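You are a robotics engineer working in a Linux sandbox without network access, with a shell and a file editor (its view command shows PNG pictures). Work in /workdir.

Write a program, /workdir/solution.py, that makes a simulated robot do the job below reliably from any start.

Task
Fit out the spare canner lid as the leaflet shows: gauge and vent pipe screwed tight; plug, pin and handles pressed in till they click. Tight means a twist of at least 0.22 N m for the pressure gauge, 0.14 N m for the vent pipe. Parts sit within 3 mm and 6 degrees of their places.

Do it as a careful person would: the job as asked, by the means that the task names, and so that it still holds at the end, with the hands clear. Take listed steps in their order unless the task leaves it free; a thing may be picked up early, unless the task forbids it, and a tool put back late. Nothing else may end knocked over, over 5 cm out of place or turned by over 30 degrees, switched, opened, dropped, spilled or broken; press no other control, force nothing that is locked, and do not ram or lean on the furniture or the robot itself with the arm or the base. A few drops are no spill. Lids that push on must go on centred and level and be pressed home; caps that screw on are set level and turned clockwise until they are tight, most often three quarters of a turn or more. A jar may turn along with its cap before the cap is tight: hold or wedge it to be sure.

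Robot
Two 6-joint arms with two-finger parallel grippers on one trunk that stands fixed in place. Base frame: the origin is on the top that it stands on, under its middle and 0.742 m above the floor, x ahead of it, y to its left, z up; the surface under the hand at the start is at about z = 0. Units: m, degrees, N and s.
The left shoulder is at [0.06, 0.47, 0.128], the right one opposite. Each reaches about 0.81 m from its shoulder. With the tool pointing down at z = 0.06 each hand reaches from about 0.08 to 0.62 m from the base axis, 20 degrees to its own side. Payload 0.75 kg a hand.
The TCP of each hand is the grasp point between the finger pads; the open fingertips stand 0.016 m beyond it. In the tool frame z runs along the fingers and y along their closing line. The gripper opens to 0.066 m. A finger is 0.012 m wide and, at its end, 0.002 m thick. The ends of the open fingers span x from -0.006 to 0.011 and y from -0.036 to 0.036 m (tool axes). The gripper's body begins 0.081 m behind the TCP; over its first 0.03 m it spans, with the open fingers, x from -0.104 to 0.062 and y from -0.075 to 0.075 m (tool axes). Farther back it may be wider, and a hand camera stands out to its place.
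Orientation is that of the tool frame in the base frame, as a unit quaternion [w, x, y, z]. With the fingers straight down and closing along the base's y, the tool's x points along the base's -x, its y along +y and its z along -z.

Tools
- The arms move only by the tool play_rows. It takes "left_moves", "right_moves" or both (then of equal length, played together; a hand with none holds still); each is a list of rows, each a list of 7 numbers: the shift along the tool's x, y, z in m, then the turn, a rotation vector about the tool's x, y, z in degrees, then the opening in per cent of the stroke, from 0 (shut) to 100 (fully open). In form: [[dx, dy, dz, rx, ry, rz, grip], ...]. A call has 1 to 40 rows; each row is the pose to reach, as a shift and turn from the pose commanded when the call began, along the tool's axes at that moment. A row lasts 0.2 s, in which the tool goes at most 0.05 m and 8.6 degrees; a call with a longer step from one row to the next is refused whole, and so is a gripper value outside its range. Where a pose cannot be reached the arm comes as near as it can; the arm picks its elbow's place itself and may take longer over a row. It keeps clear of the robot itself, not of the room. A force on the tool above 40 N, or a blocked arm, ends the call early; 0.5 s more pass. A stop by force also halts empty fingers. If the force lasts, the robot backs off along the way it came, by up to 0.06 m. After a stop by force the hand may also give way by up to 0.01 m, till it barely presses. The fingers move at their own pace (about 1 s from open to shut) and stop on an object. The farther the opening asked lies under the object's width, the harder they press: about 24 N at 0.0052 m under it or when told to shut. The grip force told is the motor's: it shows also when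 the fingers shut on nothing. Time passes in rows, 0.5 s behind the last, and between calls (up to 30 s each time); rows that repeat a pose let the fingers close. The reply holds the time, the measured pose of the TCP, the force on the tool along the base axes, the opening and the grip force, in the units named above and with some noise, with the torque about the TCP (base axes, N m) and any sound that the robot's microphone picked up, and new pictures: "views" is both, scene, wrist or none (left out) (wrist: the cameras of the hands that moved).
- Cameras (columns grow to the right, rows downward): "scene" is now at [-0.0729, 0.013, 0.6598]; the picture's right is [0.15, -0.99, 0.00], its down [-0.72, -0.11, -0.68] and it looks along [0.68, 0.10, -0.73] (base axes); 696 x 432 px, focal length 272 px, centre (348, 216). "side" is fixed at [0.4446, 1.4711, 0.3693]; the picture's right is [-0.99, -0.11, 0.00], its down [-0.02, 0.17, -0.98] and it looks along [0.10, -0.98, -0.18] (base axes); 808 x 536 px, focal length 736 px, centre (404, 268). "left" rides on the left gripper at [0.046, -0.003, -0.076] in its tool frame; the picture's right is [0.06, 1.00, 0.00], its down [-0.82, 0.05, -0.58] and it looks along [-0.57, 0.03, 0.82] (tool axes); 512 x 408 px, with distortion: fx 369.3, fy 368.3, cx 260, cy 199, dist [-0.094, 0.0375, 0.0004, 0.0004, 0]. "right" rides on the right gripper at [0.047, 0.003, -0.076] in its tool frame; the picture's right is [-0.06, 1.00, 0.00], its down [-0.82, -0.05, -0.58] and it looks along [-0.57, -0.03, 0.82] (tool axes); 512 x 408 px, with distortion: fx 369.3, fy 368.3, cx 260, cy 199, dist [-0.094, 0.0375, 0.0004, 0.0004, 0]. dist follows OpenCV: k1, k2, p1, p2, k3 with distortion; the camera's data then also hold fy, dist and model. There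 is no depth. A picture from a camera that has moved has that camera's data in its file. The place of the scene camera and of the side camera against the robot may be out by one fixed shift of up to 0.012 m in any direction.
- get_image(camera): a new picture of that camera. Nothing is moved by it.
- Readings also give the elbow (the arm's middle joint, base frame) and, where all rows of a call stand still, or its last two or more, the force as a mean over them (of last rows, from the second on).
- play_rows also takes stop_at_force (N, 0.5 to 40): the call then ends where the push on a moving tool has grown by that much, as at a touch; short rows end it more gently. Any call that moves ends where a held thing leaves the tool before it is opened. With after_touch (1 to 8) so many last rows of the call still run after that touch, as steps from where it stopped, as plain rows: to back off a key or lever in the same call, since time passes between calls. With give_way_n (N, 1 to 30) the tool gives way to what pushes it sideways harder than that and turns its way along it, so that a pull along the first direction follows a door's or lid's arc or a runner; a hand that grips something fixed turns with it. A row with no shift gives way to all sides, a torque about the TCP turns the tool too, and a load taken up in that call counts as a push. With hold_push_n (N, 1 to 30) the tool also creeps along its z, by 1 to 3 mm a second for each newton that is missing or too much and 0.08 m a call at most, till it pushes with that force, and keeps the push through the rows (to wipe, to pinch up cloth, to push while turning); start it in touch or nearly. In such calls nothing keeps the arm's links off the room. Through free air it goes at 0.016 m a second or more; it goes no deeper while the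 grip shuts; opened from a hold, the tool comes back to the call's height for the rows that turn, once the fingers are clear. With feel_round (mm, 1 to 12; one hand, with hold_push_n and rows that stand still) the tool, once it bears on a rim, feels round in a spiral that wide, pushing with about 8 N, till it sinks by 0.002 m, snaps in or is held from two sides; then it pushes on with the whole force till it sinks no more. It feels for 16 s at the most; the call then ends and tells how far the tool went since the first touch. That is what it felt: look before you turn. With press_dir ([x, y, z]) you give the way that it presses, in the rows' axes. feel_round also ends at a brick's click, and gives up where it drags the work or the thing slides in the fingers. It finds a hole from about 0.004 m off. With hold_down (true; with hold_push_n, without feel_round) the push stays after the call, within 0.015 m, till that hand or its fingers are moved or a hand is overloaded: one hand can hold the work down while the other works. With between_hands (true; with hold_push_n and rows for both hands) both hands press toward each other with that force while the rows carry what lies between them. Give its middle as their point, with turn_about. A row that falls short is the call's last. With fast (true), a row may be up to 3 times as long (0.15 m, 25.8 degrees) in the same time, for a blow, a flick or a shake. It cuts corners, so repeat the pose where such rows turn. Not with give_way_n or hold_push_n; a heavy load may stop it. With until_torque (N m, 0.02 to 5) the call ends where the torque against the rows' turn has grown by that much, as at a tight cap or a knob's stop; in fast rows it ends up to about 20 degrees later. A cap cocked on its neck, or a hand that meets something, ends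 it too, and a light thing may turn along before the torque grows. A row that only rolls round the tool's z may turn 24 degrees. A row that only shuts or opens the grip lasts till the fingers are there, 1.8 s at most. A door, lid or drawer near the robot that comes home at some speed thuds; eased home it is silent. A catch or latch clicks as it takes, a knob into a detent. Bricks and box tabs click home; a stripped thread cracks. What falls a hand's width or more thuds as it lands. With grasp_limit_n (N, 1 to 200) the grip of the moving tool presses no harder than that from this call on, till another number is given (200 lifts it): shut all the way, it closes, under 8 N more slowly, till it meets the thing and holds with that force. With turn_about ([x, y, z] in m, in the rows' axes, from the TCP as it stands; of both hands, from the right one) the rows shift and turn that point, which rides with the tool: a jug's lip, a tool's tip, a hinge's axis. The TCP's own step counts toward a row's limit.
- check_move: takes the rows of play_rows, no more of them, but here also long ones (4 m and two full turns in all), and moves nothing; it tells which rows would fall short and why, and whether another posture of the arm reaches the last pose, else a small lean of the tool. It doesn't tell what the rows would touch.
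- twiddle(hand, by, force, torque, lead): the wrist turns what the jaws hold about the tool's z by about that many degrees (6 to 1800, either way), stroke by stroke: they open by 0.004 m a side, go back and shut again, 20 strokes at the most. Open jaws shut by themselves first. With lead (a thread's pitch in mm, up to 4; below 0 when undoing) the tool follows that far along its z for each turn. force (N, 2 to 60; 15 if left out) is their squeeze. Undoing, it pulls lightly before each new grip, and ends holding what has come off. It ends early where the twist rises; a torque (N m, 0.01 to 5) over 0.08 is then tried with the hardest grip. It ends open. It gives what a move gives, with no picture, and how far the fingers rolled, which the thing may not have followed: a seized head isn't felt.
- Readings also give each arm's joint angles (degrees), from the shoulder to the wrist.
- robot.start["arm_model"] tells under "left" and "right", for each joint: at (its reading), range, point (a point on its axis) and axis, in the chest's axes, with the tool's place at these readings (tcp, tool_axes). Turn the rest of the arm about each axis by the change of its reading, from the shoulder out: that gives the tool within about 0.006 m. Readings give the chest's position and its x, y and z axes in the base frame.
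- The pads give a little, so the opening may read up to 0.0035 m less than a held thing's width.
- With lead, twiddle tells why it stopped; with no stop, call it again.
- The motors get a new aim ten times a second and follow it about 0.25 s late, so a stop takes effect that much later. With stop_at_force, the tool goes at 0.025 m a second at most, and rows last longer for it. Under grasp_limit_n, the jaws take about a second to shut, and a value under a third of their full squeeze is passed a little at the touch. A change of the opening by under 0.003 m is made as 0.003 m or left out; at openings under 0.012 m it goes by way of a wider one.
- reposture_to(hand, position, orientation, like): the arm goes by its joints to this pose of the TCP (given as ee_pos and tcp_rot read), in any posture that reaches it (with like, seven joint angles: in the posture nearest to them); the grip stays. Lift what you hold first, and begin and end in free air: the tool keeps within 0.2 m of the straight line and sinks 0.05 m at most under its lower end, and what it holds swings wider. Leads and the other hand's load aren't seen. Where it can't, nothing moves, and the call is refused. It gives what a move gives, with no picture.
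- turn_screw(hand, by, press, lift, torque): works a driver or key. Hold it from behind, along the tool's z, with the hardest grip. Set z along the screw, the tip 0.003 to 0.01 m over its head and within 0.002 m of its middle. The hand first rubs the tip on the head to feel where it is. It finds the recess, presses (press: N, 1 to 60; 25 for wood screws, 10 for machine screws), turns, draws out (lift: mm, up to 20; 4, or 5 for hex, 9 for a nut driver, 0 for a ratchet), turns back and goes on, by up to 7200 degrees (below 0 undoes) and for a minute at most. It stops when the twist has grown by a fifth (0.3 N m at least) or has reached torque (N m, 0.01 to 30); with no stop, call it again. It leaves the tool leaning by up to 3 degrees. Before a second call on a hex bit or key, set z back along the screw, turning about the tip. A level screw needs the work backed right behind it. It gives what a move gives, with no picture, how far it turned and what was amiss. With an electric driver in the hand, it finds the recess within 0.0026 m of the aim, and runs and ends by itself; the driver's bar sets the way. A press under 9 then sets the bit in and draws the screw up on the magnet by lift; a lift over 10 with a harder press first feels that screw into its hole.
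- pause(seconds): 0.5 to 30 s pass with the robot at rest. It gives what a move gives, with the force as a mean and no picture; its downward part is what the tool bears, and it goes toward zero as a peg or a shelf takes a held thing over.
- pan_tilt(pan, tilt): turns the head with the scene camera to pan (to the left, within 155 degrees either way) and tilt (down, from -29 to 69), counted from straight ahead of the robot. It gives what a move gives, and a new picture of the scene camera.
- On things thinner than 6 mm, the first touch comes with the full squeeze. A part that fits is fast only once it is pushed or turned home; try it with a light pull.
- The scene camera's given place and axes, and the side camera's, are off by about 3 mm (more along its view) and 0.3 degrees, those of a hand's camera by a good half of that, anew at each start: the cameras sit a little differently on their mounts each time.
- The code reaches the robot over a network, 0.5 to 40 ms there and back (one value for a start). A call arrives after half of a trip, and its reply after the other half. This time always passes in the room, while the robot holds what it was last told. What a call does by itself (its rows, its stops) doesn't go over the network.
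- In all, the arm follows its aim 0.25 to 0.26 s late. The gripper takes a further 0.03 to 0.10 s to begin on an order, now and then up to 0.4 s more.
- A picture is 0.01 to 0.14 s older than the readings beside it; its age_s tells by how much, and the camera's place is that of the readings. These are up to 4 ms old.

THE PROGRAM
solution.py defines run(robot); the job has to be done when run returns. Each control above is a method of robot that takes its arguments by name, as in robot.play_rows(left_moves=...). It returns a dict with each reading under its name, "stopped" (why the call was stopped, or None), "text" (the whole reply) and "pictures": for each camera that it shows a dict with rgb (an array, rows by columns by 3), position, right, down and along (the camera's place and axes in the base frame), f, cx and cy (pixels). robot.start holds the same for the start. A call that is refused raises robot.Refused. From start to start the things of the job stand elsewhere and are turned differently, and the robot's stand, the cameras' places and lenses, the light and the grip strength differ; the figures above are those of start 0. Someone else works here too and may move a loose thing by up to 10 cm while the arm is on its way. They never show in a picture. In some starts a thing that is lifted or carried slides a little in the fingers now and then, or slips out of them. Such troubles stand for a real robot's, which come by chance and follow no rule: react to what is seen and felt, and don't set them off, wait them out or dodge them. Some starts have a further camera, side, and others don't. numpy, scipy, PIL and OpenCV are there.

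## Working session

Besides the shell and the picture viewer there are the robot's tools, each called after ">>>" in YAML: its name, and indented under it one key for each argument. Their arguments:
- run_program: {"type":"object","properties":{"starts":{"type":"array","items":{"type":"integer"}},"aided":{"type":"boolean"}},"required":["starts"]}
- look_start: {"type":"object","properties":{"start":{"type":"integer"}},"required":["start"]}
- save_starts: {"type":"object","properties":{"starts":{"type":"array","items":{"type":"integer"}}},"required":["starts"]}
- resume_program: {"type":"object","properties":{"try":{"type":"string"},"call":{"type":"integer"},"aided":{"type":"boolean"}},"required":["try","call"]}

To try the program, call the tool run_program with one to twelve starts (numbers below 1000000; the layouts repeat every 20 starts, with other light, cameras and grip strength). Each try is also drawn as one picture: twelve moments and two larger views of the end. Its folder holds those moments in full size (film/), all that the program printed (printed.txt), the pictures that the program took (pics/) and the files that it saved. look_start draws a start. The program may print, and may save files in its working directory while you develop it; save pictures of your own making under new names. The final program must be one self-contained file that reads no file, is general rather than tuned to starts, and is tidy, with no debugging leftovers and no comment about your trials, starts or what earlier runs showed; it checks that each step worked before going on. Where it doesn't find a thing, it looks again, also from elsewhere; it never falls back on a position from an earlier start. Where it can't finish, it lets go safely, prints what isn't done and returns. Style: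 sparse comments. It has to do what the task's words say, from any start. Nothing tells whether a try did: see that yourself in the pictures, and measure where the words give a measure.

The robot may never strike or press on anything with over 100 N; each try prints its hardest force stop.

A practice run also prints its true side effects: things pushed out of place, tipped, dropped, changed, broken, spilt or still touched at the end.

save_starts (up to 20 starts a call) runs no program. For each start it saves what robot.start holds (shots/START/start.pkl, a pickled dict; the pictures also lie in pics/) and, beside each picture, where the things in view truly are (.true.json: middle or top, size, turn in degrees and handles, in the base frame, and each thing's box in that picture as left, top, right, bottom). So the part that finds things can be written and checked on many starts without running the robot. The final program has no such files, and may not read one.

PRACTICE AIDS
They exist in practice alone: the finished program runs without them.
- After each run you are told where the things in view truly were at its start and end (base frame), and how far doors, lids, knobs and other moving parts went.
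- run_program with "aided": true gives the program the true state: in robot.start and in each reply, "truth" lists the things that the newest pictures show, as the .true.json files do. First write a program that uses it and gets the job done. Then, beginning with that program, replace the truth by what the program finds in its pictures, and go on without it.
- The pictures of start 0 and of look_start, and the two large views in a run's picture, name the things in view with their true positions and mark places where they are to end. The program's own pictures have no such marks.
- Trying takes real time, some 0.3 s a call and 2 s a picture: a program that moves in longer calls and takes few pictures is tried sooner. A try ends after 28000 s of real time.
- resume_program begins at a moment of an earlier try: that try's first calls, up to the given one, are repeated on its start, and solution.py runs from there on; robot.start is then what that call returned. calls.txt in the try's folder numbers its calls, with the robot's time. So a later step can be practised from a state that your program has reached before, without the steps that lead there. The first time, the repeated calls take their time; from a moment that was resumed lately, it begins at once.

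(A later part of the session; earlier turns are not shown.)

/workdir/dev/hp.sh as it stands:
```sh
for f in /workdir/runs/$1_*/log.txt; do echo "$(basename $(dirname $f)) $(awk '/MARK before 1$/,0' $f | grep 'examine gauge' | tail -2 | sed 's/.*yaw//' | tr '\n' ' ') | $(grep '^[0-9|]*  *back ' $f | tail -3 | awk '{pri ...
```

```bash
cd /workdir && cat dev/mk.sh; cat dev/main.py; cat /tmp/g.py; cat dev/mkres.sh; grep -n "class Wrench" -A90 src/f_job.py
```

```text
#!/bin/bash
cd /workdir; cat src/[a-y]_*.py dev/logger.py > dev/core.py; cat dev/core.py "$@" > solution.py; python3 -c "import ast;ast.parse(open('solution.py').read())"
def steps(job,ks):
    skip=set()
    for k in ks:
        if k in skip: continue
        TRUTH['late']=0; TRUTH['until']=max(a.reply['time_s'] for a in job.arms.values())+1300
        try: mark(job,'before %d'%k); job.fit_out(job.parts[k]) if k<10 else job.inspect()
        except (Lost,*job.faults) as e:
            say('GAVE UP',k,e); TRUTH['late']=1; job.stand_clear(); skip|={0:{1},2:{3,4,5},3:{4,5},4:{5}}.get(k,set())|{10}
    TRUTH['late']=1; job.stand_clear()
    say('ALL DONE' if all(p.done for p in job.parts) else 'NOT DONE',[k for k,p in enumerate(job.parts) if not p.done])
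def run(robot):
    robot=Counting(robot); seed_lid(robot); job=Job(robot)
    try:
        for arm in job.arms.values(): arm.swing(arm.parking)
        for arm in job.arms.values(): job.calibrate(arm)
        job.find_leaflet(); steps(job,range(11))
    finally: save_log(job.arms,robot.start)
def run(robot):
    robot=Counting(robot); seed_lid(robot); job=Job(robot)
    try:
        for arm in job.arms.values(): arm.swing(arm.parking)
        for arm in job.arms.values(): job.calibrate(arm)
        job.find_leaflet(); steps(job,range(2))
    finally: save_log(job.arms,robot.start)
#!/bin/bash
# mkres.sh run k [order]
cd /workdir; (cat dev/main.py; echo "RUN='$1'; NAME='before $2'; ORDER=[$3]"; cat dev/res.py) > /tmp/res.py; dev/mk.sh /tmp/res.py; grep "MARK before $2" runs/$1/log.txt
3:class Wrench:
4-    """A hand that stands over a part on its stud and turns it, stroke by stroke, with the last joint."""
5-
6-    def __init__(self, job, arm, part):
7-        self.arm, self.part, kind = arm, part, part.kind
8-        grasp = part.grasp = Grasp(kind, 0, 0, 0, 4.5 if kind.round else 13)
9-        grasp.opening = grasp.width + 9 * MM if kind.round else STROKE
10-        postures = [q for q in (arm.joints(part.T @ spin(Z, a) @ grasp.T) for a in (0, 180)) if q is not None]
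11-        if not postures:
12-            raise Trouble('out of reach')
13-        self.posture, self.square, planner = postures[0][:5], deg(postures[0][5]), Planner(job, arm, part)
14-        runs = itertools.groupby(range(-168, 169, 4),
15-                                 lambda roll: planner.room([self.over(roll)], grasp.opening) > 3.5 * MM)
16-        window = max((list(run) for free, run in runs if free), key=len, default=[])
17-        if len(window) < (5 if kind.round else 55):
18-            raise Trouble('no room to turn it')
19-        self.low, self.high = window[0], window[-1]
20-        say('window', self.low, self.high)  #D
21-        arm.fingers(grasp.opening)
22-        job.go(arm, arm.joints(self.over(self.first_roll(), 0.042), margin=0))
23-        arm.slide(self.over(self.first_roll(), 0.022), step=0.006)
24-
25-    def over(self, roll, height=0.0):
26-        return shift(Z * height) @ self.arm.tool(np.r_[self.posture, rad(roll)])
27-
28-    def first_roll(self):
29-        return self.low + (0 if self.part.kind.round else (self.square - self.low) % 180)
30-
31-    def take_hold(self, roll):
32-        arm, grasp = self.arm, self.part.grasp
33-        if abs(deg(arm.q[5]) - roll) > 3 or not arm.opening:
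34-            arm.fingers(grasp.opening)
35-            if not self.part.kind.round:
36-                arm.slide(self.over(deg(arm.q[5]), 0.022), step=0.008)
37-            arm.roll(roll, 20)
38-        if (arm.tool() - self.over(roll))[2, 3] > 4 * MM:
39-            arm.slide(self.over(roll), step=0.004)
40-        arm.settle(self.over(roll), within=(0.8, 0.8, 1), tilt=2, tries=5)
41-        arm.fingers(0)
42-        self.square = deg(arm.q[5])
43-        if not grasp.fits(arm.gap):
44-            raise Trouble('missed')
45-
46-    def turned(self):
47-        by = deg(self.arm.q[5]) - self.square
48-        self.part.T, self.square = self.part.T @ spin(Z, -by), self.square + by
49-        return by
50-
51-    def start(self, back):
52-        """Press the part onto its thread and turn it back by up to so many degrees, as long as it runs freely."""
53-        arm = self.arm
54-        self.take_hold(self.low + back + (self.square - self.low - back) % 180)
55-        arm.slide(shift(-Z * 2 * MM) @ arm.tool(), step=0.001, touching=True)
56-        arm.bear(6, np.zeros(3))
57-        say('  bear', arm.tool()[:3, 3] * 1e3, arm.force)  #D
58-        for _ in range(int(back) + 3):
59-            if deg(arm.q[5]) < self.square - back + 0.5 or arm.torque < -0.22:
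60-                break
61-            arm.play([arm.aim - ROLL * rad(1)] * 2)
62-            say('    back', deg(arm.q[5]) - self.square, arm.torque)  #D
63-        self.turned()
64-
65-    def tighten(self):
66-        """The joint's own friction shows in the torque, so a good deal more than needed is asked for."""
67-        arm, needed = self.arm, self.part.kind.torque
68-        total, wanted, least = 0, 1.5 * needed + 0.1, needed + 0.11
69-        while total < 1500:
70-            if total or not arm.holds():
71-                self.take_hold(self.first_roll())
72-            stopped = arm.roll(self.high, 7, may_stop=True, until_torque=needed + 0.07)
73-            most = arm.torque
74-            for _ in range(5 * stopped):
75-                if most > wanted or arm.aim[5] > rad(self.high + 2) or not arm.holds():
76-                    break
77-                arm.play([arm.aim + ROLL * rad(2)] * 2)
78-                most = max(most, arm.torque)
79-                say('    step', deg(arm.q[5]), arm.torque)  #D
80-            total += max(self.turned(), 20)
81-            say('  stroke', total, arm.tool()[:3, 3] * 1e3, most, arm.gap * 1e3)  #D
82-            if not self.part.grasp.fits(arm.gap):
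83-                raise Trouble('the fingers slid off')
84-            if most > wanted:
85-                print(f'The {self.part.kind.name} is tight: the wrist reads {most:.2f} N m.')
86-                return
87-            if most > least:
88-                wanted = max(wanted - 0.025, least)
89-        raise Trouble('it does not get tight')
90-
91-
92-class Job:
93-    def __init__(self, robot):
```

```bash
cd /workdir && cat > solution.py <<'E'
def run(robot):
    s = robot.start
    print('t', s['time_s'], s['right_joint angles'], s['right_ee_pos'], s['right_wrist_torque'], s['right_contact_force'], s['right_finger_gap'])
    for cam in ('scene', 'right'):
        r = robot.get_image(camera=cam)
        for t in r.get('truth', []):
            if 'gauge' in str(t.get('name')) or 'canner lid' in str(t.get('name')):
                print(cam, {k: v for k, v in t.items() if k != 'box'})
E
cat dev/logger.py | head -80
```

```text
import pickle,time as _time
LOG=[]; CALLS=[0]; TRUTH={}; T0=_time.time()
np.set_printoptions(suppress=True,linewidth=250,precision=3)
def note(tag,**kw): LOG.append(dict(tag=tag,call=CALLS[0],**kw))
def note_view(tag,v,**kw):
    a=v.arm; p=a.reply['pictures'][a.side]
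    note(tag,side=a.side,q=v.q,gap=v.gap,pic=p,truth=a.reply.get('truth'),errors=a.errors.copy(),t=a.reply['time_s'],**kw)
def fmt(x):
    if isinstance(x,np.ndarray) and x.shape==(4,4): return '['+' '.join('%.1f'%v for v in untwist(x)*[1e3,1e3,1e3,57.3,57.3,57.3])+']'
    if isinstance(x,np.ndarray): return '('+' '.join('%.2f'%v for v in x.ravel())+')'
    if isinstance(x,float): return '%.2f'%x
    return str(x)
_OUT=[]
def say(*a):
    line=' '.join(['%d|%.0f|%.0f'%(CALLS[0],_time.time()-T0,TRUTH.get('t',0)),*map(fmt,a)])
    if __name__=='core': print(line)
    else:
        if not _OUT: _OUT.append(open('log.txt','w'))
        print(line,file=_OUT[0],flush=True)
        if a[0] in('TROUBLE','GAVE UP','ALL DONE','NOT DONE'): print(line[:90])
NAMES={'washer':'gauge washer','gauge':'pressure gauge','vent pipe':'vent pipe','weight':'regulator weight','ring':'weight ring','plug':'safety plug','pin':'lock pin','handle':'lid handle'}
def truth_of(arm,part,T):
    c=apply(T,part.kind.middle); ts=[t for t in arm.reply.get('truth') or [] if t['name']==NAMES[part.kind.name]]
    if not ts or 'lid' not in TRUTH: return ''
    t=min(ts,key=lambda t:norm(t['centre']-TRUTH['lid']-c)); return 'true-est %s tilt %s/%.1f yaw %s'%(fmt((t['centre']-TRUTH['lid']-c)*1e3),t['tilt'],angle(T[:3,2],Z),t['yaw'])
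def lid_truth(arm):
    return ' '.join('true (%.0f %.0f) %.0f'%(*(np.array(t['centre'])-TRUTH['lid'])[:2]*1e3,t['yaw']+90) for t in arm.reply.get('truth') or [] if t['name']=='spare canner lid' and 'lid' in TRUTH)
LIMIT=3000
class Counting:
    def __init__(s,r): s.r=r; s.start=r.start; s.Refused=r.Refused
    def __getattr__(s,n):
        f=getattr(s.r,n)
        def g(*a,**k):
            CALLS[0]+=1; r=f(*a,**k)
            if isinstance(r,dict):
                TRUTH['t']=r.get('time_s',TRUTH.get('t',0))
                if r.get('time_s',0)>TRUTH.get('until',LIMIT) and not TRUTH.get('late'): TRUTH['late']=1; raise Lost('dev time limit')
                if r.get('stopped'): say('  STOPPED',r['stopped'])
                for key in r:
                    if 'sound' in key or 'heard' in key: say('  SOUND',key,r[key])
            return r
        return g
def freeze(job):
    return dict(arms={s:{k:(v if k!='reply' else {a:b for a,b in v.items() if a!='pictures'}) for k,v in a.__dict__.items() if k not in('robot','sight')} for s,a in job.arms.items()},
      parts=[{k:v for k,v in p.__dict__.items() if k not in('kind','views','grasp')} for p in job.parts],truth=dict(TRUTH),call=CALLS[0],
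      job={k:v for k,v in job.__dict__.items() if isinstance(v,np.ndarray)},leaflet=job.leaflet[0].T@inv(behind_leaflet(6,8)[0].T) if job.leaflet[0].half[1]<.25 else None)
MARKS={}
def mark(job,name): MARKS[name]=pickle.loads(pickle.dumps(freeze(job))); say('MARK',name)
def thaw(robot,run,name):
    d=pickle.load(open(f'/workdir/runs/{run}/log.pkl','rb')); m=d['marks'][name]; now=robot.start; robot.start=d['start']; job=Job(robot)
    for s,a in job.arms.items(): a.sight=View(a,d['start']['pictures'][s]); a.__dict__.update(m['arms'][s])
    for p,v in zip(job.parts,m['parts']): p.__dict__.update(v)
    job.__dict__.update(m.get('job',{})); TRUTH.update(m['truth']); CALLS[0]=m['call']
    if m.get('leaflet') is not None: job.leaflet=placed(behind_leaflet(6,8),m['leaflet'])
    return job
def save_log(arms,start):
    pickle.dump(dict(log=LOG,start=start,errors={s:a.errors for s,a in arms.items()},marks=MARKS,trace=TRACE),open('log.pkl','wb'))
def seed_truth(job,robot):
    tr={}
    for t in robot.start['truth']: tr.setdefault(t['name'],[]).append(np.array(t['centre']))
    TRUTH['lid']=lid=tr['spare canner lid'][0]*[1,1,0]
    for p in job.parts:
        cs=tr.get(NAMES[p.kind.name],[])
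        if p.kind is HANDLE: cs[:]=sorted(cs,key=lambda c:c[1]*(1 if p.side=='right' else -1))
        if cs: p.centre=cs.pop(0)-lid; p.T=shift(p.centre-p.kind.middle)
TRACE=[]
_play=Arm.play
def _traced(self,aims,**o):
    a0=self.aim.copy()
    try: return _play(self,aims,**o)
    finally: TRACE.append(dict(call=CALLS[0],side=self.side,a0=a0,a1=np.array(aims[-1]),q=self.q.copy(),F=self.force.copy(),M=self.torque,gap=self.gap,t=self.reply['time_s'],o=list(o),wind=self.wind.copy(),tool=self.tool(),n=len(aims)))
Arm.play=_traced
def seed_lid(robot):
    for t in robot.start.get('truth') or []:
        if t['name']=='spare canner lid': TRUTH['lid']=np.array(t['centre'])*[1,1,0]
```

>>> resume_program:
  try: "056_start171"
  call: 151
  aided: true

```text
start 171: the program ran to its end; ended at 387 s after 2 calls; force stops 0; side effects: none; picture: runs/057_start171/film.png
truly, at the start (base frame, m): gauge washer middle [0.445, -0.315, 0.022], turned -90.0 degrees; regulator weight middle [0.244, 0.402, 0.015], turned -179.0 degrees; weight ring middle [0.37, 0.23, 0.024], turned -90.0 degrees; weight ring middle [0.37, 0.315, 0.024], turned -90.0 degrees; pressure gauge middle [0.523, -0.137, 0.021], turned 63.0 degrees; vent pipe middle [0.482, 0.35, 0.026], turned 20.0 degrees; safety plug middle [0.411, -0.401, 0.01], turned -109.0 degrees; lock pin middle [0.467, -0.41, 0.007], turned -155.0 degrees; lid handle middle [0.255, 0.255, 0.023], turned -90.0 degrees; lid handle middle [0.2, -0.295, 0.023], turned -180.0 degrees; spare canner lid middle [0.345, -0.005, 0.042], turned -90.0 degrees; canner board middle [0.355, -0.005, 0.016], turned -90.0 degrees; canner leaflet middle [0.625, 0.215, 0.133], turned -90.0 degrees
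truly, at the end (base frame, m): gauge washer middle [0.344, -0.005, 0.058], turned -67.0 degrees; regulator weight middle [0.244, 0.402, 0.015], turned -179.0 degrees; weight ring middle [0.37, 0.23, 0.024], turned -90.0 degrees; weight ring middle [0.37, 0.315, 0.024], turned -90.0 degrees; pressure gauge middle [0.345, -0.005, 0.103], turned -85.0 degrees; vent pipe middle [0.485, 0.345, 0.026], turned -51.0 degrees; safety plug middle [0.411, -0.401, 0.01], turned -109.0 degrees; lock pin middle [0.467, -0.41, 0.007], turned -155.0 degrees; lid handle middle [0.255, 0.255, 0.023], turned -90.0 degrees; lid handle middle [0.2, -0.295, 0.023], turned -180.0 degrees; spare canner lid middle [0.345, -0.005, 0.042], turned -90.0 degrees; canner board middle [0.355, -0.005, 0.016], turned -90.0 degrees; canner leaflet middle [0.625, 0.215, 0.133], turned -90.0 degrees
t 386.5 [62.4, 14.9, 0.0, 80.5, -2.5, 70.4, 26.5] [0.2909, -0.0467, 0.1808] [-0.08, -0.01, -0.08] [3.3, 7.1, 0.9] 0.066
scene {'name': 'gauge washer', 'centre': [0.344, -0.005, 0.058], 'size': [0.027, 0.027, 0.004], 'yaw': -67.0, 'tilt': 0, 'foot_top_z': [0.056, 0.06]}
scene {'name': 'pressure gauge', 'centre': [0.345, -0.005, 0.103], 'size': [0.056, 0.023, 0.078], 'yaw': -85.0, 'tilt': 0, 'foot_top_z': [0.064, 0.142]}
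scene {'name': 'spare canner lid', 'centre': [0.345, -0.005, 0.042], 'size': [0.352, 0.27, 0.059], 'yaw': -90.0, 'tilt': 0, 'foot_top_z': [0.012, 0.071]}
right {'name': 'gauge washer', 'centre': [0.344, -0.005, 0.058], 'size': [0.027, 0.027, 0.004], 'yaw': -67.0, 'tilt': 0, 'foot_top_z': [0.056, 0.06]}
right {'name': 'pressure gauge', 'centre': [0.345, -0.005, 0.103], 'size': [0.056, 0.023, 0.078], 'yaw': -85.0, 'tilt': 0, 'foot_top_z': [0.064, 0.142]}
right {'name': 'spare canner lid', 'centre': [0.345, -0.005, 0.042], 'size': [0.352, 0.27, 0.059], 'yaw': -90.0, 'tilt': 0, 'foot_top_z': [0.012, 0.071]}
```

>>> resume_program:
  try: "056_start171"
  call: 156
  aided: true

```text
start 171: the program ran to its end; ended at 397 s after 2 calls; force stops 0; side effects: cn gauge is still touched; picture: runs/058_start171/film.png
truly, at the start (base frame, m): gauge washer middle [0.445, -0.315, 0.022], turned -90.0 degrees; regulator weight middle [0.244, 0.402, 0.015], turned -179.0 degrees; weight ring middle [0.37, 0.23, 0.024], turned -90.0 degrees; weight ring middle [0.37, 0.315, 0.024], turned -90.0 degrees; pressure gauge middle [0.523, -0.137, 0.021], turned 63.0 degrees; vent pipe middle [0.482, 0.35, 0.026], turned 20.0 degrees; safety plug middle [0.411, -0.401, 0.01], turned -109.0 degrees; lock pin middle [0.467, -0.41, 0.007], turned -155.0 degrees; lid handle middle [0.255, 0.255, 0.023], turned -90.0 degrees; lid handle middle [0.2, -0.295, 0.023], turned -180.0 degrees; spare canner lid middle [0.345, -0.005, 0.042], turned -90.0 degrees; canner board middle [0.355, -0.005, 0.016], turned -90.0 degrees; canner leaflet middle [0.625, 0.215, 0.133], turned -90.0 degrees
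truly, at the end (base frame, m): gauge washer middle [0.344, -0.005, 0.058], turned -67.0 degrees; regulator weight middle [0.244, 0.402, 0.015], turned -179.0 degrees; weight ring middle [0.37, 0.23, 0.024], turned -90.0 degrees; weight ring middle [0.37, 0.315, 0.024], turned -90.0 degrees; pressure gauge middle [0.345, -0.005, 0.103], turned -85.0 degrees; vent pipe middle [0.485, 0.345, 0.026], turned -51.0 degrees; safety plug middle [0.411, -0.401, 0.01], turned -109.0 degrees; lock pin middle [0.467, -0.41, 0.007], turned -155.0 degrees; lid handle middle [0.255, 0.255, 0.023], turned -90.0 degrees; lid handle middle [0.2, -0.295, 0.023], turned -180.0 degrees; spare canner lid middle [0.345, -0.005, 0.042], turned -90.0 degrees; canner board middle [0.355, -0.005, 0.016], turned -90.0 degrees; canner leaflet middle [0.625, 0.215, 0.133], turned -90.0 degrees
t 396.7 [57.2, 41.2, 0.0, 46.5, 3.7, 92.0, -35.0] [0.3434, -0.0064, 0.1279] [-0.09, 0.06, -0.09] [3.3, 4.3, -0.2] 0.0214
scene {'name': 'gauge washer', 'centre': [0.344, -0.005, 0.058], 'size': [0.027, 0.027, 0.004], 'yaw': -67.0, 'tilt': 0, 'foot_top_z': [0.056, 0.06]}
scene {'name': 'pressure gauge', 'centre': [0.345, -0.005, 0.103], 'size': [0.056, 0.023, 0.078], 'yaw': -85.0, 'tilt': 0, 'foot_top_z': [0.064, 0.142]}
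scene {'name': 'spare canner lid', 'centre': [0.345, -0.005, 0.042], 'size': [0.352, 0.27, 0.059], 'yaw': -90.0, 'tilt': 0, 'foot_top_z': [0.012, 0.071]}
right {'name': 'gauge washer', 'centre': [0.344, -0.005, 0.058], 'size': [0.027, 0.027, 0.004], 'yaw': -67.0, 'tilt': 0, 'foot_top_z': [0.056, 0.06]}
right {'name': 'pressure gauge', 'centre': [0.345, -0.005, 0.103], 'size': [0.056, 0.023, 0.078], 'yaw': -85.0, 'tilt': 0, 'foot_top_z': [0.064, 0.142]}
right {'name': 'spare canner lid', 'centre': [0.345, -0.005, 0.042], 'size': [0.352, 0.27, 0.059], 'yaw': -90.0, 'tilt': 0, 'foot_top_z': [0.012, 0.071]}
```

>>> resume_program:
  try: "056_start171"
  call: 174
  aided: true

```text
start 171: the program ran to its end; ended at 414 s after 2 calls; force stops 0; side effects: cn gauge is still touched; picture: runs/059_start171/film.png
truly, at the start (base frame, m): gauge washer middle [0.445, -0.315, 0.022], turned -90.0 degrees; regulator weight middle [0.244, 0.402, 0.015], turned -179.0 degrees; weight ring middle [0.37, 0.23, 0.024], turned -90.0 degrees; weight ring middle [0.37, 0.315, 0.024], turned -90.0 degrees; pressure gauge middle [0.523, -0.137, 0.021], turned 63.0 degrees; vent pipe middle [0.482, 0.35, 0.026], turned 20.0 degrees; safety plug middle [0.411, -0.401, 0.01], turned -109.0 degrees; lock pin middle [0.467, -0.41, 0.007], turned -155.0 degrees; lid handle middle [0.255, 0.255, 0.023], turned -90.0 degrees; lid handle middle [0.2, -0.295, 0.023], turned -180.0 degrees; spare canner lid middle [0.345, -0.005, 0.042], turned -90.0 degrees; canner board middle [0.355, -0.005, 0.016], turned -90.0 degrees; canner leaflet middle [0.625, 0.215, 0.133], turned -90.0 degrees
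truly, at the end (base frame, m): gauge washer middle [0.344, -0.005, 0.058], turned -67.0 degrees; regulator weight middle [0.244, 0.402, 0.015], turned -179.0 degrees; weight ring middle [0.37, 0.23, 0.024], turned -90.0 degrees; weight ring middle [0.37, 0.315, 0.024], turned -90.0 degrees; pressure gauge middle [0.345, -0.005, 0.104], turned -69.0 degrees; vent pipe middle [0.485, 0.345, 0.026], turned -51.0 degrees; safety plug middle [0.411, -0.401, 0.01], turned -109.0 degrees; lock pin middle [0.467, -0.41, 0.007], turned -155.0 degrees; lid handle middle [0.255, 0.255, 0.023], turned -90.0 degrees; lid handle middle [0.2, -0.295, 0.023], turned -180.0 degrees; spare canner lid middle [0.345, -0.005, 0.042], turned -90.0 degrees; canner board middle [0.355, -0.005, 0.016], turned -90.0 degrees; canner leaflet middle [0.625, 0.215, 0.133], turned -90.0 degrees
t 413.8 [57.3, 40.9, 0.0, 46.9, 3.4, 91.6, -50.8] [0.3433, -0.0061, 0.1281] [-0.02, 0.1, -0.07] [1.0, 2.2, 0.4] 0.0214
scene {'name': 'gauge washer', 'centre': [0.344, -0.005, 0.058], 'size': [0.027, 0.027, 0.004], 'yaw': -67.0, 'tilt': 0, 'foot_top_z': [0.056, 0.06]}
scene {'name': 'pressure gauge', 'centre': [0.345, -0.005, 0.104], 'size': [0.056, 0.023, 0.078], 'yaw': -69.0, 'tilt': 0, 'foot_top_z': [0.065, 0.143]}
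scene {'name': 'spare canner lid', 'centre': [0.345, -0.005, 0.042], 'size': [0.352, 0.27, 0.059], 'yaw': -90.0, 'tilt': 0, 'foot_top_z': [0.012, 0.071]}
right {'name': 'gauge washer', 'centre': [0.344, -0.005, 0.058], 'size': [0.027, 0.027, 0.004], 'yaw': -67.0, 'tilt': 0, 'foot_top_z': [0.056, 0.06]}
right {'name': 'pressure gauge', 'centre': [0.345, -0.005, 0.104], 'size': [0.056, 0.023, 0.078], 'yaw': -69.0, 'tilt': 0, 'foot_top_z': [0.065, 0.143]}
right {'name': 'spare canner lid', 'centre': [0.345, -0.005, 0.042], 'size': [0.352, 0.27, 0.059], 'yaw': -90.0, 'tilt': 0, 'foot_top_z': [0.012, 0.071]}
```

>>> resume_program:
  try: "056_start171"
  call: 224
  aided: true

```text
start 171: the program ran to its end; ended at 514 s after 2 calls; force stops 0; side effects: cn gauge is still touched; picture: runs/060_start171/film.png
truly, at the start (base frame, m): gauge washer middle [0.445, -0.315, 0.022], turned -90.0 degrees; regulator weight middle [0.244, 0.402, 0.015], turned -179.0 degrees; weight ring middle [0.37, 0.23, 0.024], turned -90.0 degrees; weight ring middle [0.37, 0.315, 0.024], turned -90.0 degrees; pressure gauge middle [0.523, -0.137, 0.021], turned 63.0 degrees; vent pipe middle [0.482, 0.35, 0.026], turned 20.0 degrees; safety plug middle [0.411, -0.401, 0.01], turned -109.0 degrees; lock pin middle [0.467, -0.41, 0.007], turned -155.0 degrees; lid handle middle [0.255, 0.255, 0.023], turned -90.0 degrees; lid handle middle [0.2, -0.295, 0.023], turned -180.0 degrees; spare canner lid middle [0.345, -0.005, 0.042], turned -90.0 degrees; canner board middle [0.355, -0.005, 0.016], turned -90.0 degrees; canner leaflet middle [0.625, 0.215, 0.133], turned -90.0 degrees
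truly, at the end (base frame, m): gauge washer middle [0.344, -0.005, 0.058], turned -67.0 degrees; regulator weight middle [0.244, 0.402, 0.015], turned -179.0 degrees; weight ring middle [0.37, 0.23, 0.024], turned -90.0 degrees; weight ring middle [0.37, 0.315, 0.024], turned -90.0 degrees; pressure gauge middle [0.345, -0.005, 0.099], turned -98.0 degrees; vent pipe middle [0.485, 0.345, 0.026], turned -51.0 degrees; safety plug middle [0.411, -0.401, 0.01], turned -109.0 degrees; lock pin middle [0.467, -0.41, 0.007], turned -155.0 degrees; lid handle middle [0.255, 0.255, 0.023], turned -90.0 degrees; lid handle middle [0.2, -0.295, 0.023], turned -180.0 degrees; spare canner lid middle [0.345, -0.005, 0.042], turned -90.0 degrees; canner board middle [0.355, -0.005, 0.016], turned -90.0 degrees; canner leaflet middle [0.625, 0.215, 0.133], turned -90.0 degrees
t 514.2 [57.2, 41.4, 0.0, 46.8, 3.6, 91.9, 156.8] [0.3432, -0.007, 0.124] [0.07, -0.06, -0.68] [-4.7, -5.2, 0.4] 0.0214
scene {'name': 'gauge washer', 'centre': [0.344, -0.005, 0.058], 'size': [0.027, 0.027, 0.004], 'yaw': -67.0, 'tilt': 0, 'foot_top_z': [0.056, 0.06]}
scene {'name': 'pressure gauge', 'centre': [0.345, -0.005, 0.099], 'size': [0.056, 0.023, 0.078], 'yaw': -98.0, 'tilt': 0, 'foot_top_z': [0.06, 0.138]}
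scene {'name': 'spare canner lid', 'centre': [0.345, -0.005, 0.042], 'size': [0.352, 0.27, 0.059], 'yaw': -90.0, 'tilt': 0, 'foot_top_z': [0.012, 0.071]}
right {'name': 'gauge washer', 'centre': [0.344, -0.005, 0.058], 'size': [0.027, 0.027, 0.004], 'yaw': -67.0, 'tilt': 0, 'foot_top_z': [0.056, 0.06]}
right {'name': 'pressure gauge', 'centre': [0.345, -0.005, 0.099], 'size': [0.056, 0.023, 0.078], 'yaw': -98.0, 'tilt': 0, 'foot_top_z': [0.06, 0.138]}
right {'name': 'spare canner lid', 'centre': [0.345, -0.005, 0.042], 'size': [0.352, 0.27, 0.059], 'yaw': -90.0, 'tilt': 0, 'foot_top_z': [0.012, 0.071]}
```

```bash
cd /workdir; bash dev/hp.sh 055; f=$(ls runs/055_*/log.txt | head -1); grep -n "bear\|back \|stroke\|step " $f | head -60
```

```text
055_start147  -84.0  -92.0  | -1:-.10 -2:-.11 -3:-.37 | (-0.54 0.13 121.96) (0.90 1.20 8.20)  | 207.47 (-0.64 -0.37 120.75) 1092.77 | to 0
055_start149  -84.0  -90.0  | -15:-.09 -16:-.10 -17:-.08 | (0.39 -0.05 119.92) (1.00 1.20 12.40)  | 215.12 (0.49 -0.04 118.74) 1103.80 | to 0
055_start150  -84.0  -91.0  | -2:-.11 -3:-.14 -3:-.41 | (0.59 -0.68 121.68) (1.40 4.10 13.10)  | 210.16 (0.68 -0.07 120.63) 1090.78 | to 0
055_start151  -84.0  -89.0  | -14:-.04 -15:-.10 -16:-.04 | (-0.48 -0.89 121.24) (0.30 1.10 0.30)  | 219.57 (-0.46 -1.49 119.90) 1101.94 | to 1
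055_start154  -83.0  -89.0  | -2:-.06 -3:-.14 -4:-.33 | (0.05 -0.18 118.71) (2.10 3.10 13.30)  | 199.65 (0.14 0.12 117.30) 1089.95 | to 0
055_start157  -83.0  -90.0  | -13:-.10 -14:-.07 -15:-.06 | (-0.14 -1.15 123.13) (3.90 7.90 5.50)  | 222.06 (-0.64 -0.84 122.26) 1102.66 | felt 0
055_start158  -86.0  -92.0  | -2:-.14 -3:-.20 -4:-.34 | (0.30 0.38 122.26) (-2.30 -4.70 9.70)  | 197.61 (0.20 -0.02 121.27) 1091.42 | felt 0
055_start159  -84.0  -91.0  | -2:-.12 -3:-.17 -3:-.43 | (-0.14 0.02 120.54) (-3.10 -6.70 0.30)  | 209.26 (-0.54 0.02 119.55) 1090.91 | felt 0
055_start166  -86.0  -90.0  | -3:-.08 -5:-.12 -5:-.30 | (-1.42 -2.31 120.91) (7.00 9.40 6.30)  | 209.95 (-1.21 -1.81 120.03) 1090.98 | felt 2
055_start167  -83.0  -92.0  | -1:-.14 -2:-.11 -3:-.30 | (0.39 -0.14 118.47) (4.00 7.30 8.90)  | 209.29 (0.18 -0.74 117.86) 1091.49 | felt 0
68:196|734|425   STOPPED stopped in row 3 (right hand): it sank and bears again, or is held from two sides; the commanded pose is now the measured one
124:314|1117|726   bear (-0.54 0.13 121.96) (0.90 1.20 8.20)
125:315|1118|727     back -0.37 -0.12
126:316|1120|728     back -1.26 -0.10
127:317|1121|729     back -2.45 -0.11
128:318|1123|730     back -2.85 -0.37
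129:319|1134|737   stroke 207.47 (-0.64 -0.37 120.75) 0.15 21.40
130:330|1156|756   stroke 388.03 (-0.63 -0.45 119.40) 0.15 21.40
131:337|1177|773   stroke 568.52 (-0.63 -0.65 121.19) 0.12 21.40
132:345|1198|790   stroke 748.14 (-0.33 0.64 118.49) 0.13 21.40
133:353|1217|807   stroke 928.24 (-1.13 -0.94 120.40) 0.12 21.40
135:362|1238|826     step 148.44 0.14
136:363|1240|826     step 150.11 0.41
137:364|1242|827     step 151.82 0.69
138:364|1242|827   stroke 1092.77 (-0.83 -1.63 123.00) 0.69 21.40
```

```bash
cd /workdir && cat > /tmp/probe.py <<'E'
def run(robot):
    def truth(r):
        r = robot.get_image(camera='scene')
        return [(t['name'][:5], t['centre'], t['yaw'], t['tilt']) for t in r.get('truth', []) if t['name'] in ('pressure gauge', 'spare canner lid')]
    def go(rows, **o):
        r = robot.play_rows(right_moves=rows, **o)
        return r
    def show(tag, r, t=False):
        print(tag, r['right_joint angles'][-1], r['right_ee_pos'], r['right_wrist_torque'][2], r['right_contact_force'], r['stopped'], truth(r) if t else '')
    r = robot.start
    show('start', r, True)
    if DOWN:
        r = go([[0, 0, DOWN * k / 3, 0, 0, 0, 0] for k in (1, 2, 3, 3)])
        show('down', r, True)
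    n = int(42 / PACE)
    r = go([[0, 0, 0, 0, 0, PACE * k, 0] for k in range(1, n + 1)])
    show('fwd', r, True)
    r = go([[0, 0, 0, 0, 0, -k * 3, 0] for k in (1, 2, 3, 3)])
    show('back', r)
    for _ in range(30):
        r = go([[0, 0, 0, 0, 0, -1.5, 0]] * 2)
        show(' b', r)
        if r['right_wrist_torque'][2] > 0.22:
            break
    show('end', r, True)
E
(cat /tmp/probe.py; echo "DOWN=0; PACE=7") > solution.py
```

```text
(no output)
```

>>> resume_program:
  try: "056_start171"
  call: 174
  aided: true

```text
start 171: the program ran to its end; ended at 445 s after 35 calls; force stops 0; side effects: cn gauge is still touched; picture: runs/061_start171/film.png
truly, at the start (base frame, m): gauge washer middle [0.445, -0.315, 0.022], turned -90.0 degrees; regulator weight middle [0.244, 0.402, 0.015], turned -179.0 degrees; weight ring middle [0.37, 0.23, 0.024], turned -90.0 degrees; weight ring middle [0.37, 0.315, 0.024], turned -90.0 degrees; pressure gauge middle [0.523, -0.137, 0.021], turned 63.0 degrees; vent pipe middle [0.482, 0.35, 0.026], turned 20.0 degrees; safety plug middle [0.411, -0.401, 0.01], turned -109.0 degrees; lock pin middle [0.467, -0.41, 0.007], turned -155.0 degrees; lid handle middle [0.255, 0.255, 0.023], turned -90.0 degrees; lid handle middle [0.2, -0.295, 0.023], turned -180.0 degrees; spare canner lid middle [0.345, -0.005, 0.042], turned -90.0 degrees; canner board middle [0.355, -0.005, 0.016], turned -90.0 degrees; canner leaflet middle [0.625, 0.215, 0.133], turned -90.0 degrees
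truly, at the end (base frame, m): gauge washer middle [0.344, -0.005, 0.058], turned -67.0 degrees; regulator weight middle [0.244, 0.402, 0.015], turned -179.0 degrees; weight ring middle [0.37, 0.23, 0.024], turned -90.0 degrees; weight ring middle [0.37, 0.315, 0.024], turned -90.0 degrees; pressure gauge middle [0.345, -0.005, 0.103], turned -57.0 degrees; vent pipe middle [0.485, 0.345, 0.026], turned -51.0 degrees; safety plug middle [0.411, -0.401, 0.01], turned -109.0 degrees; lock pin middle [0.467, -0.41, 0.007], turned -155.0 degrees; lid handle middle [0.255, 0.255, 0.023], turned -90.0 degrees; lid handle middle [0.2, -0.295, 0.023], turned -180.0 degrees; spare canner lid middle [0.345, -0.005, 0.042], turned -90.0 degrees; canner board middle [0.355, -0.005, 0.016], turned -90.0 degrees; canner leaflet middle [0.625, 0.215, 0.133], turned -90.0 degrees
start -50.8 [0.3433, -0.0061, 0.1281] -0.07 [1.0, 2.2, 0.4] None [('press', [0.345, -0.005, 0.104], -69.0, 0), ('spare', [0.345, -0.005, 0.042], -90.0, 0)]
fwd -9.8 [0.3435, -0.0063, 0.1276] 0.11 [4.1, 5.8, 5.5] None [('press', [0.345, -0.005, 0.103], -110.0, 0), ('spare', [0.345, -0.005, 0.042], -90.0, 0)]
back -17.7 [0.3434, -0.0063, 0.1276] -0.1 [-3.6, -7.3, -0.4] None 
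 b -19.3 [0.3434, -0.0063, 0.1276] -0.08 [1.1, 0.7, 0.4] None 
 b -20.6 [0.3434, -0.0063, 0.1276] -0.11 [2.9, 4.5, 2.9] None 
 b -22.2 [0.3434, -0.0063, 0.1276] -0.09 [-4.3, -8.0, -0.9] None 
 b -23.5 [0.3434, -0.0062, 0.1276] -0.09 [5.8, 7.0, 5.8] None 
 b -25.3 [0.3434, -0.0063, 0.1276] -0.12 [5.8, 6.6, 6.0] None 
 b -26.7 [0.3434, -0.0062, 0.1276] -0.1 [4.8, 6.4, 5.2] None 
 b -28.2 [0.3433, -0.0063, 0.1277] -0.09 [-2.1, -3.8, -0.1] None 
 b -29.7 [0.3434, -0.0063, 0.1277] -0.09 [5.6, 7.4, 6.2] None 
 b -31.3 [0.3433, -0.0063, 0.1277] -0.09 [-1.7, -3.2, 0.5] None 
 b -32.7 [0.3433, -0.0063, 0.1277] -0.07 [-2.9, -5.3, 0.1] None 
 b -34.5 [0.3434, -0.0062, 0.1276] -0.08 [4.3, 4.1, 5.8] None 
 b -35.7 [0.3433, -0.0063, 0.1277] -0.09 [3.2, 4.6, 3.4] None 
 b -37.3 [0.343, -0.0064, 0.1293] -0.07 [-4.6, -7.1, 0.0] None 
 b -39.0 [0.3435, -0.006, 0.1294] -0.02 [-0.2, 0.6, -0.4] None 
 b -40.5 [0.3431, -0.0065, 0.1293] -0.06 [-1.9, -4.5, -0.2] None 
 b -42.0 [0.3435, -0.006, 0.1294] -0.07 [2.6, 2.7, 1.5] None 
 b -43.4 [0.3431, -0.0065, 0.1293] -0.07 [-2.7, -3.5, -0.3] None 
 b -45.0 [0.3434, -0.0057, 0.1278] -0.09 [0.8, -0.1, 0.2] None 
 b -46.6 [0.3434, -0.0059, 0.1279] -0.06 [0.2, -1.5, 0.8] None 
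 b -47.8 [0.3435, -0.0059, 0.1286] -0.08 [2.7, 2.9, -0.3] None 
 b -49.5 [0.3432, -0.0062, 0.1285] -0.06 [-1.8, -1.2, 0.1] None 
 b -51.1 [0.3434, -0.0059, 0.1285] -0.06 [1.0, 0.2, -0.2] None 
 b -52.5 [0.3433, -0.006, 0.1284] -0.04 [-0.4, 0.2, 0.3] None 
 b -53.9 [0.3432, -0.0061, 0.1283] -0.08 [-0.7, -0.6, 0.5] None 
 b -55.3 [0.343, -0.0064, 0.1284] -0.03 [-3.4, -5.0, -0.4] None 
 b -57.0 [0.3431, -0.0059, 0.1278] -0.09 [0.0, 2.0, 0.5] None 
 b -58.6 [0.3427, -0.0067, 0.1297] -0.05 [-4.4, -8.9, -2.5] None 
 b -59.9 [0.3431, -0.0061, 0.1285] -0.04 [-0.3, -0.9, -1.3] None 
 b -61.5 [0.3429, -0.0063, 0.1285] -0.08 [-1.0, -1.0, -1.5] None 
 b -63.0 [0.3431, -0.0059, 0.1277] -0.04 [0.1, -0.7, -1.0] None 
end -63.0 [0.3431, -0.0059, 0.1277] -0.04 [0.1, -0.7, -1.0] None [('press', [0.345, -0.005, 0.103], -57.0, 0), ('spare', [0.345, -0.005, 0.042], -90.0, 0)]
```

```bash
cd /workdir && (cat /tmp/probe.py; echo "DOWN=0.003; PACE=7") > solution.py
```

```text
(no output)
```

>>> resume_program:
  try: "056_start171"
  call: 174
  aided: true

```text
start 171: the program ran to its end; ended at 446 s after 37 calls; force stops 0; side effects: cn gauge is still touched; picture: runs/062_start171/film.png
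truly, at the start (base frame, m): gauge washer middle [0.445, -0.315, 0.022], turned -90.0 degrees; regulator weight middle [0.244, 0.402, 0.015], turned -179.0 degrees; weight ring middle [0.37, 0.23, 0.024], turned -90.0 degrees; weight ring middle [0.37, 0.315, 0.024], turned -90.0 degrees; pressure gauge middle [0.523, -0.137, 0.021], turned 63.0 degrees; vent pipe middle [0.482, 0.35, 0.026], turned 20.0 degrees; safety plug middle [0.411, -0.401, 0.01], turned -109.0 degrees; lock pin middle [0.467, -0.41, 0.007], turned -155.0 degrees; lid handle middle [0.255, 0.255, 0.023], turned -90.0 degrees; lid handle middle [0.2, -0.295, 0.023], turned -180.0 degrees; spare canner lid middle [0.345, -0.005, 0.042], turned -90.0 degrees; canner board middle [0.355, -0.005, 0.016], turned -90.0 degrees; canner leaflet middle [0.625, 0.215, 0.133], turned -90.0 degrees
truly, at the end (base frame, m): gauge washer middle [0.344, -0.005, 0.058], turned -67.0 degrees; regulator weight middle [0.244, 0.402, 0.015], turned -179.0 degrees; weight ring middle [0.37, 0.23, 0.024], turned -90.0 degrees; weight ring middle [0.37, 0.315, 0.024], turned -90.0 degrees; pressure gauge middle [0.345, -0.005, 0.104], turned -57.0 degrees; vent pipe middle [0.485, 0.345, 0.026], turned -51.0 degrees; safety plug middle [0.411, -0.401, 0.01], turned -109.0 degrees; lock pin middle [0.467, -0.41, 0.007], turned -155.0 degrees; lid handle middle [0.255, 0.255, 0.023], turned -90.0 degrees; lid handle middle [0.2, -0.295, 0.023], turned -180.0 degrees; spare canner lid middle [0.345, -0.005, 0.042], turned -90.0 degrees; canner board middle [0.355, -0.005, 0.016], turned -90.0 degrees; canner leaflet middle [0.625, 0.215, 0.133], turned -90.0 degrees
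ne [('press', [0.345, -0.005, 0.104], -69.0, 0), ('spare', [0.345, -0.005, 0.042], -90.0, 0)]
down -50.9 [0.3432, -0.0061, 0.1278] -0.04 [3.8, 5.3, 8.1] None [('press', [0.345, -0.005, 0.104], -69.0, 1), ('spare', [0.345, -0.005, 0.042], -90.0, 0)]
fwd -10.2 [0.3434, -0.0064, 0.1276] 0.09 [0.0, 0.6, 3.5] None [('press', [0.345, -0.005, 0.103], -110.0, 0), ('spare', [0.345, -0.005, 0.042], -90.0, 0)]
back -17.8 [0.3433, -0.0064, 0.1276] -0.07 [2.6, 1.8, 4.2] None 
 b -19.4 [0.3433, -0.0064, 0.1276] -0.13 [1.7, 1.5, 2.6] None 
 b -20.8 [0.3433, -0.0064, 0.1277] -0.08 [-2.5, -5.3, -0.9] None 
 b -22.2 [0.3433, -0.0064, 0.1277] -0.09 [1.0, 2.3, 4.0] None 
 b -23.9 [0.3433, -0.0064, 0.1277] -0.06 [0.7, 1.1, 3.1] None 
 b -25.4 [0.3433, -0.0063, 0.1277] -0.14 [2.1, 0.8, 3.6] None 
 b -26.8 [0.3433, -0.0063, 0.1277] -0.09 [0.8, 1.2, 2.8] None 
 b -28.4 [0.3433, -0.0063, 0.1277] -0.14 [1.9, 1.6, 3.2] None 
 b -29.8 [0.3433, -0.0063, 0.1277] -0.08 [1.4, 0.8, 2.8] None 
 b -31.4 [0.3433, -0.0061, 0.1277] -0.05 [1.6, 1.0, 3.1] None 
 b -32.9 [0.3432, -0.006, 0.1277] -0.06 [1.2, 1.4, 2.2] None 
 b -34.4 [0.3432, -0.006, 0.1277] -0.05 [0.6, 1.1, 3.7] None 
 b -35.8 [0.3432, -0.006, 0.1277] -0.07 [0.7, 1.2, 2.7] None 
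 b -37.3 [0.3432, -0.006, 0.1277] -0.05 [1.4, 0.9, 4.1] None 
 b -38.9 [0.3432, -0.006, 0.1277] -0.06 [0.2, 0.8, 3.4] None 
 b -40.4 [0.3431, -0.006, 0.1277] -0.07 [1.0, 1.8, 2.4] None 
 b -41.9 [0.3431, -0.0059, 0.1277] -0.05 [1.6, 1.8, 2.7] None 
 b -43.4 [0.3431, -0.0059, 0.1278] -0.08 [1.0, 1.0, 3.6] None 
 b -45.0 [0.3431, -0.0059, 0.1277] -0.08 [2.7, 3.0, 3.2] None 
 b -46.6 [0.3431, -0.0059, 0.1278] -0.1 [2.2, 3.9, 4.6] None 
 b -48.3 [0.3431, -0.0059, 0.1278] -0.1 [2.2, 3.9, 4.5] None 
 b -49.4 [0.3431, -0.0059, 0.1278] -0.05 [3.2, 4.0, 5.8] None 
 b -51.1 [0.3431, -0.0059, 0.1278] -0.1 [2.7, 3.6, 3.7] None 
 b -52.7 [0.3431, -0.0059, 0.1278] -0.07 [3.3, 3.5, 4.5] None 
 b -54.0 [0.343, -0.0059, 0.1278] -0.05 [2.0, 2.3, 4.2] None 
 b -55.7 [0.343, -0.0059, 0.1278] -0.04 [2.1, 3.4, 5.0] None 
 b -57.1 [0.343, -0.0059, 0.1278] -0.01 [2.8, 4.2, 4.8] None 
 b -58.7 [0.343, -0.0059, 0.1278] -0.04 [2.3, 3.2, 4.0] None 
 b -60.1 [0.343, -0.0059, 0.1278] -0.05 [4.1, 5.2, 5.1] None 
 b -61.5 [0.343, -0.0059, 0.1278] -0.07 [2.5, 5.6, 5.7] None 
 b -63.1 [0.3429, -0.0059, 0.1278] -0.03 [2.5, 3.4, 4.4] None 
end -63.1 [0.3429, -0.0059, 0.1278] -0.03 [2.5, 3.4, 4.4] None [('press', [0.345, -0.005, 0.104], -57.0, 0), ('spare', [0.345, -0.005, 0.042], -90.0, 0)]
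```

```bash
cd /workdir && (cat /tmp/probe.py; echo "DOWN=0; PACE=2") > solution.py
```

```text
(no output)
```

>>> resume_program:
  try: "056_start171"
  call: 174
  aided: true

```text
start 171: the program ran to its end; ended at 448 s after 35 calls; force stops 0; side effects: cn gauge is still touched; picture: runs/063_start171/film.png
truly, at the start (base frame, m): gauge washer middle [0.445, -0.315, 0.022], turned -90.0 degrees; regulator weight middle [0.244, 0.402, 0.015], turned -179.0 degrees; weight ring middle [0.37, 0.23, 0.024], turned -90.0 degrees; weight ring middle [0.37, 0.315, 0.024], turned -90.0 degrees; pressure gauge middle [0.523, -0.137, 0.021], turned 63.0 degrees; vent pipe middle [0.482, 0.35, 0.026], turned 20.0 degrees; safety plug middle [0.411, -0.401, 0.01], turned -109.0 degrees; lock pin middle [0.467, -0.41, 0.007], turned -155.0 degrees; lid handle middle [0.255, 0.255, 0.023], turned -90.0 degrees; lid handle middle [0.2, -0.295, 0.023], turned -180.0 degrees; spare canner lid middle [0.345, -0.005, 0.042], turned -90.0 degrees; canner board middle [0.355, -0.005, 0.016], turned -90.0 degrees; canner leaflet middle [0.625, 0.215, 0.133], turned -90.0 degrees
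truly, at the end (base frame, m): gauge washer middle [0.344, -0.005, 0.058], turned -67.0 degrees; regulator weight middle [0.244, 0.402, 0.015], turned -179.0 degrees; weight ring middle [0.37, 0.23, 0.024], turned -90.0 degrees; weight ring middle [0.37, 0.315, 0.024], turned -90.0 degrees; pressure gauge middle [0.344, -0.005, 0.104], turned -57.0 degrees; vent pipe middle [0.485, 0.345, 0.026], turned -51.0 degrees; safety plug middle [0.411, -0.401, 0.01], turned -109.0 degrees; lock pin middle [0.467, -0.41, 0.007], turned -155.0 degrees; lid handle middle [0.255, 0.255, 0.023], turned -90.0 degrees; lid handle middle [0.2, -0.295, 0.023], turned -180.0 degrees; spare canner lid middle [0.345, -0.005, 0.042], turned -90.0 degrees; canner board middle [0.355, -0.005, 0.016], turned -90.0 degrees; canner leaflet middle [0.625, 0.215, 0.133], turned -90.0 degrees
start -50.8 [0.3433, -0.0061, 0.1281] -0.07 [1.0, 2.2, 0.4] None [('press', [0.345, -0.005, 0.104], -69.0, 0), ('spare', [0.345, -0.005, 0.042], -90.0, 0)]
fwd -9.8 [0.3435, -0.0063, 0.1276] 0.11 [4.6, 5.9, 6.0] None [('press', [0.345, -0.005, 0.103], -110.0, 0), ('spare', [0.345, -0.005, 0.042], -90.0, 0)]
back -17.7 [0.3434, -0.0063, 0.1277] -0.1 [-1.5, -4.1, -0.4] None 
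 b -19.1 [0.3434, -0.0063, 0.1277] -0.09 [-4.4, -8.8, 0.6] None 
 b -20.8 [0.3434, -0.0063, 0.1277] -0.13 [-1.2, -2.8, -0.4] None 
 b -22.3 [0.3434, -0.0063, 0.1277] -0.07 [1.5, 1.0, -0.2] None 
 b -23.6 [0.3434, -0.0063, 0.1277] -0.08 [4.5, 7.6, 6.4] None 
 b -25.2 [0.3433, -0.0063, 0.1277] -0.07 [-3.7, -5.5, 0.1] None 
 b -26.7 [0.3433, -0.0063, 0.1277] -0.15 [-1.3, -4.3, 0.6] None 
 b -28.2 [0.3434, -0.0063, 0.1277] -0.08 [4.6, 6.8, 5.5] None 
 b -29.7 [0.3433, -0.0063, 0.1277] -0.15 [-2.5, -5.0, 0.2] None 
 b -31.3 [0.3433, -0.0063, 0.1277] -0.08 [-1.9, -4.3, -0.2] None 
 b -32.8 [0.3433, -0.0063, 0.1277] -0.1 [-2.7, -5.9, 0.2] None 
 b -34.2 [0.3433, -0.0063, 0.1277] -0.08 [2.1, 2.7, 1.8] None 
 b -35.8 [0.3433, -0.0063, 0.1277] -0.14 [5.3, 6.8, 6.2] None 
 b -37.3 [0.3432, -0.0065, 0.1293] -0.07 [-4.9, -7.0, 0.2] None 
 b -38.8 [0.3429, -0.0067, 0.1304] -0.11 [-3.1, -6.2, -2.5] None 
 b -40.4 [0.3436, -0.0056, 0.1295] -0.07 [2.7, 3.7, 0.4] None 
 b -41.9 [0.3432, -0.0061, 0.1294] -0.05 [-2.3, -3.7, -1.8] None 
 b -43.3 [0.3431, -0.0061, 0.1294] -0.08 [-1.8, -3.6, -2.6] None 
 b -44.7 [0.3431, -0.006, 0.1293] -0.07 [0.3, -0.3, -0.8] None 
 b -46.5 [0.3429, -0.0059, 0.129] -0.03 [1.3, 1.6, -0.3] None 
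 b -47.8 [0.3429, -0.0059, 0.1289] -0.06 [1.8, 2.2, -0.8] None 
 b -49.4 [0.3428, -0.006, 0.1298] -0.07 [-4.8, -6.4, -4.2] None 
 b -51.2 [0.3428, -0.006, 0.1298] -0.08 [-3.7, -6.7, -3.1] None 
 b -52.5 [0.3426, -0.0062, 0.1282] -0.05 [-2.3, -3.2, -1.3] None 
 b -54.0 [0.343, -0.0057, 0.1284] -0.07 [2.0, 3.5, 1.3] None 
 b -55.7 [0.3427, -0.0063, 0.1283] -0.03 [-2.1, -2.7, -2.8] None 
 b -57.0 [0.3427, -0.0063, 0.1283] -0.05 [-1.0, -1.7, -1.7] None 
 b -58.5 [0.3426, -0.0062, 0.1286] -0.07 [-0.9, -1.5, -1.9] None 
 b -59.9 [0.3426, -0.0063, 0.1285] -0.07 [-0.9, -2.3, -1.1] None 
 b -61.4 [0.343, -0.0057, 0.1282] -0.06 [3.7, 4.6, 2.2] None 
 b -62.9 [0.3426, -0.0063, 0.1282] -0.07 [-2.2, -3.3, -2.8] None 
end -62.9 [0.3426, -0.0063, 0.1282] -0.07 [-2.2, -3.3, -2.8] None [('press', [0.344, -0.005, 0.104], -57.0, 0), ('spare', [0.345, -0.005, 0.042], -90.0, 0)]
```

```bash
cd /workdir && cat > /tmp/probe.py <<'E'
def run(robot):
    def truth():
        r = robot.get_image(camera='scene')
        return [(t['name'][:5], t['centre'], t['yaw'], t['tilt']) for t in r.get('truth', []) if t['name'] in ('pressure gauge',)]
    def go(rows, **o):
        return robot.play_rows(right_moves=rows, **o)
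    def show(tag, r, t=False):
        print(tag, r['right_joint angles'][-1], r['right_ee_pos'], r['right_wrist_torque'][2], r['right_contact_force'], str(r['stopped'])[:20], truth() if t else '')
    def turn(by, pace, grip=0, **o):
        n = int(abs(by) / pace + .999)
        return go([[0, 0, 0, 0, 0, by * k / n, grip] for k in range(1, n + 1)], **o)
    def move(dz, grip):
        return go([[0, 0, dz * k / 4, 0, 0, 0, grip] for k in (1, 2, 3, 4, 4)])
    if DOWN:
        show('down', move(DOWN, 0))
    if WATCH:
        for _ in range(16):
            show(' f', turn(2, 2))
    r = turn(180 - 32 * WATCH + 5, PACE)
    show('fwd', r)
    for k in range(5):
        go([[0, 0, 0, 0, 0, 0, 100]]); move(-0.022 - DOWN * (k == 0), 100); turn(-180, 20, 100); move(0.0227, 100); go([[0, 0, 0, 0, 0, 0, 0]])
        r = turn(180, 10)
    for _ in range(20):
        r = go([[0, 0, 0, 0, 0, 2, 0]] * 2)
        if r['right_wrist_torque'][2] < -0.4 or r['right_wrist_torque'][2] > 0.4: break
    show('end', r, True)
E
(cat /tmp/probe.py; echo "DOWN=0; PACE=7; WATCH=0") > solution.py
```

```text
(no output)
```

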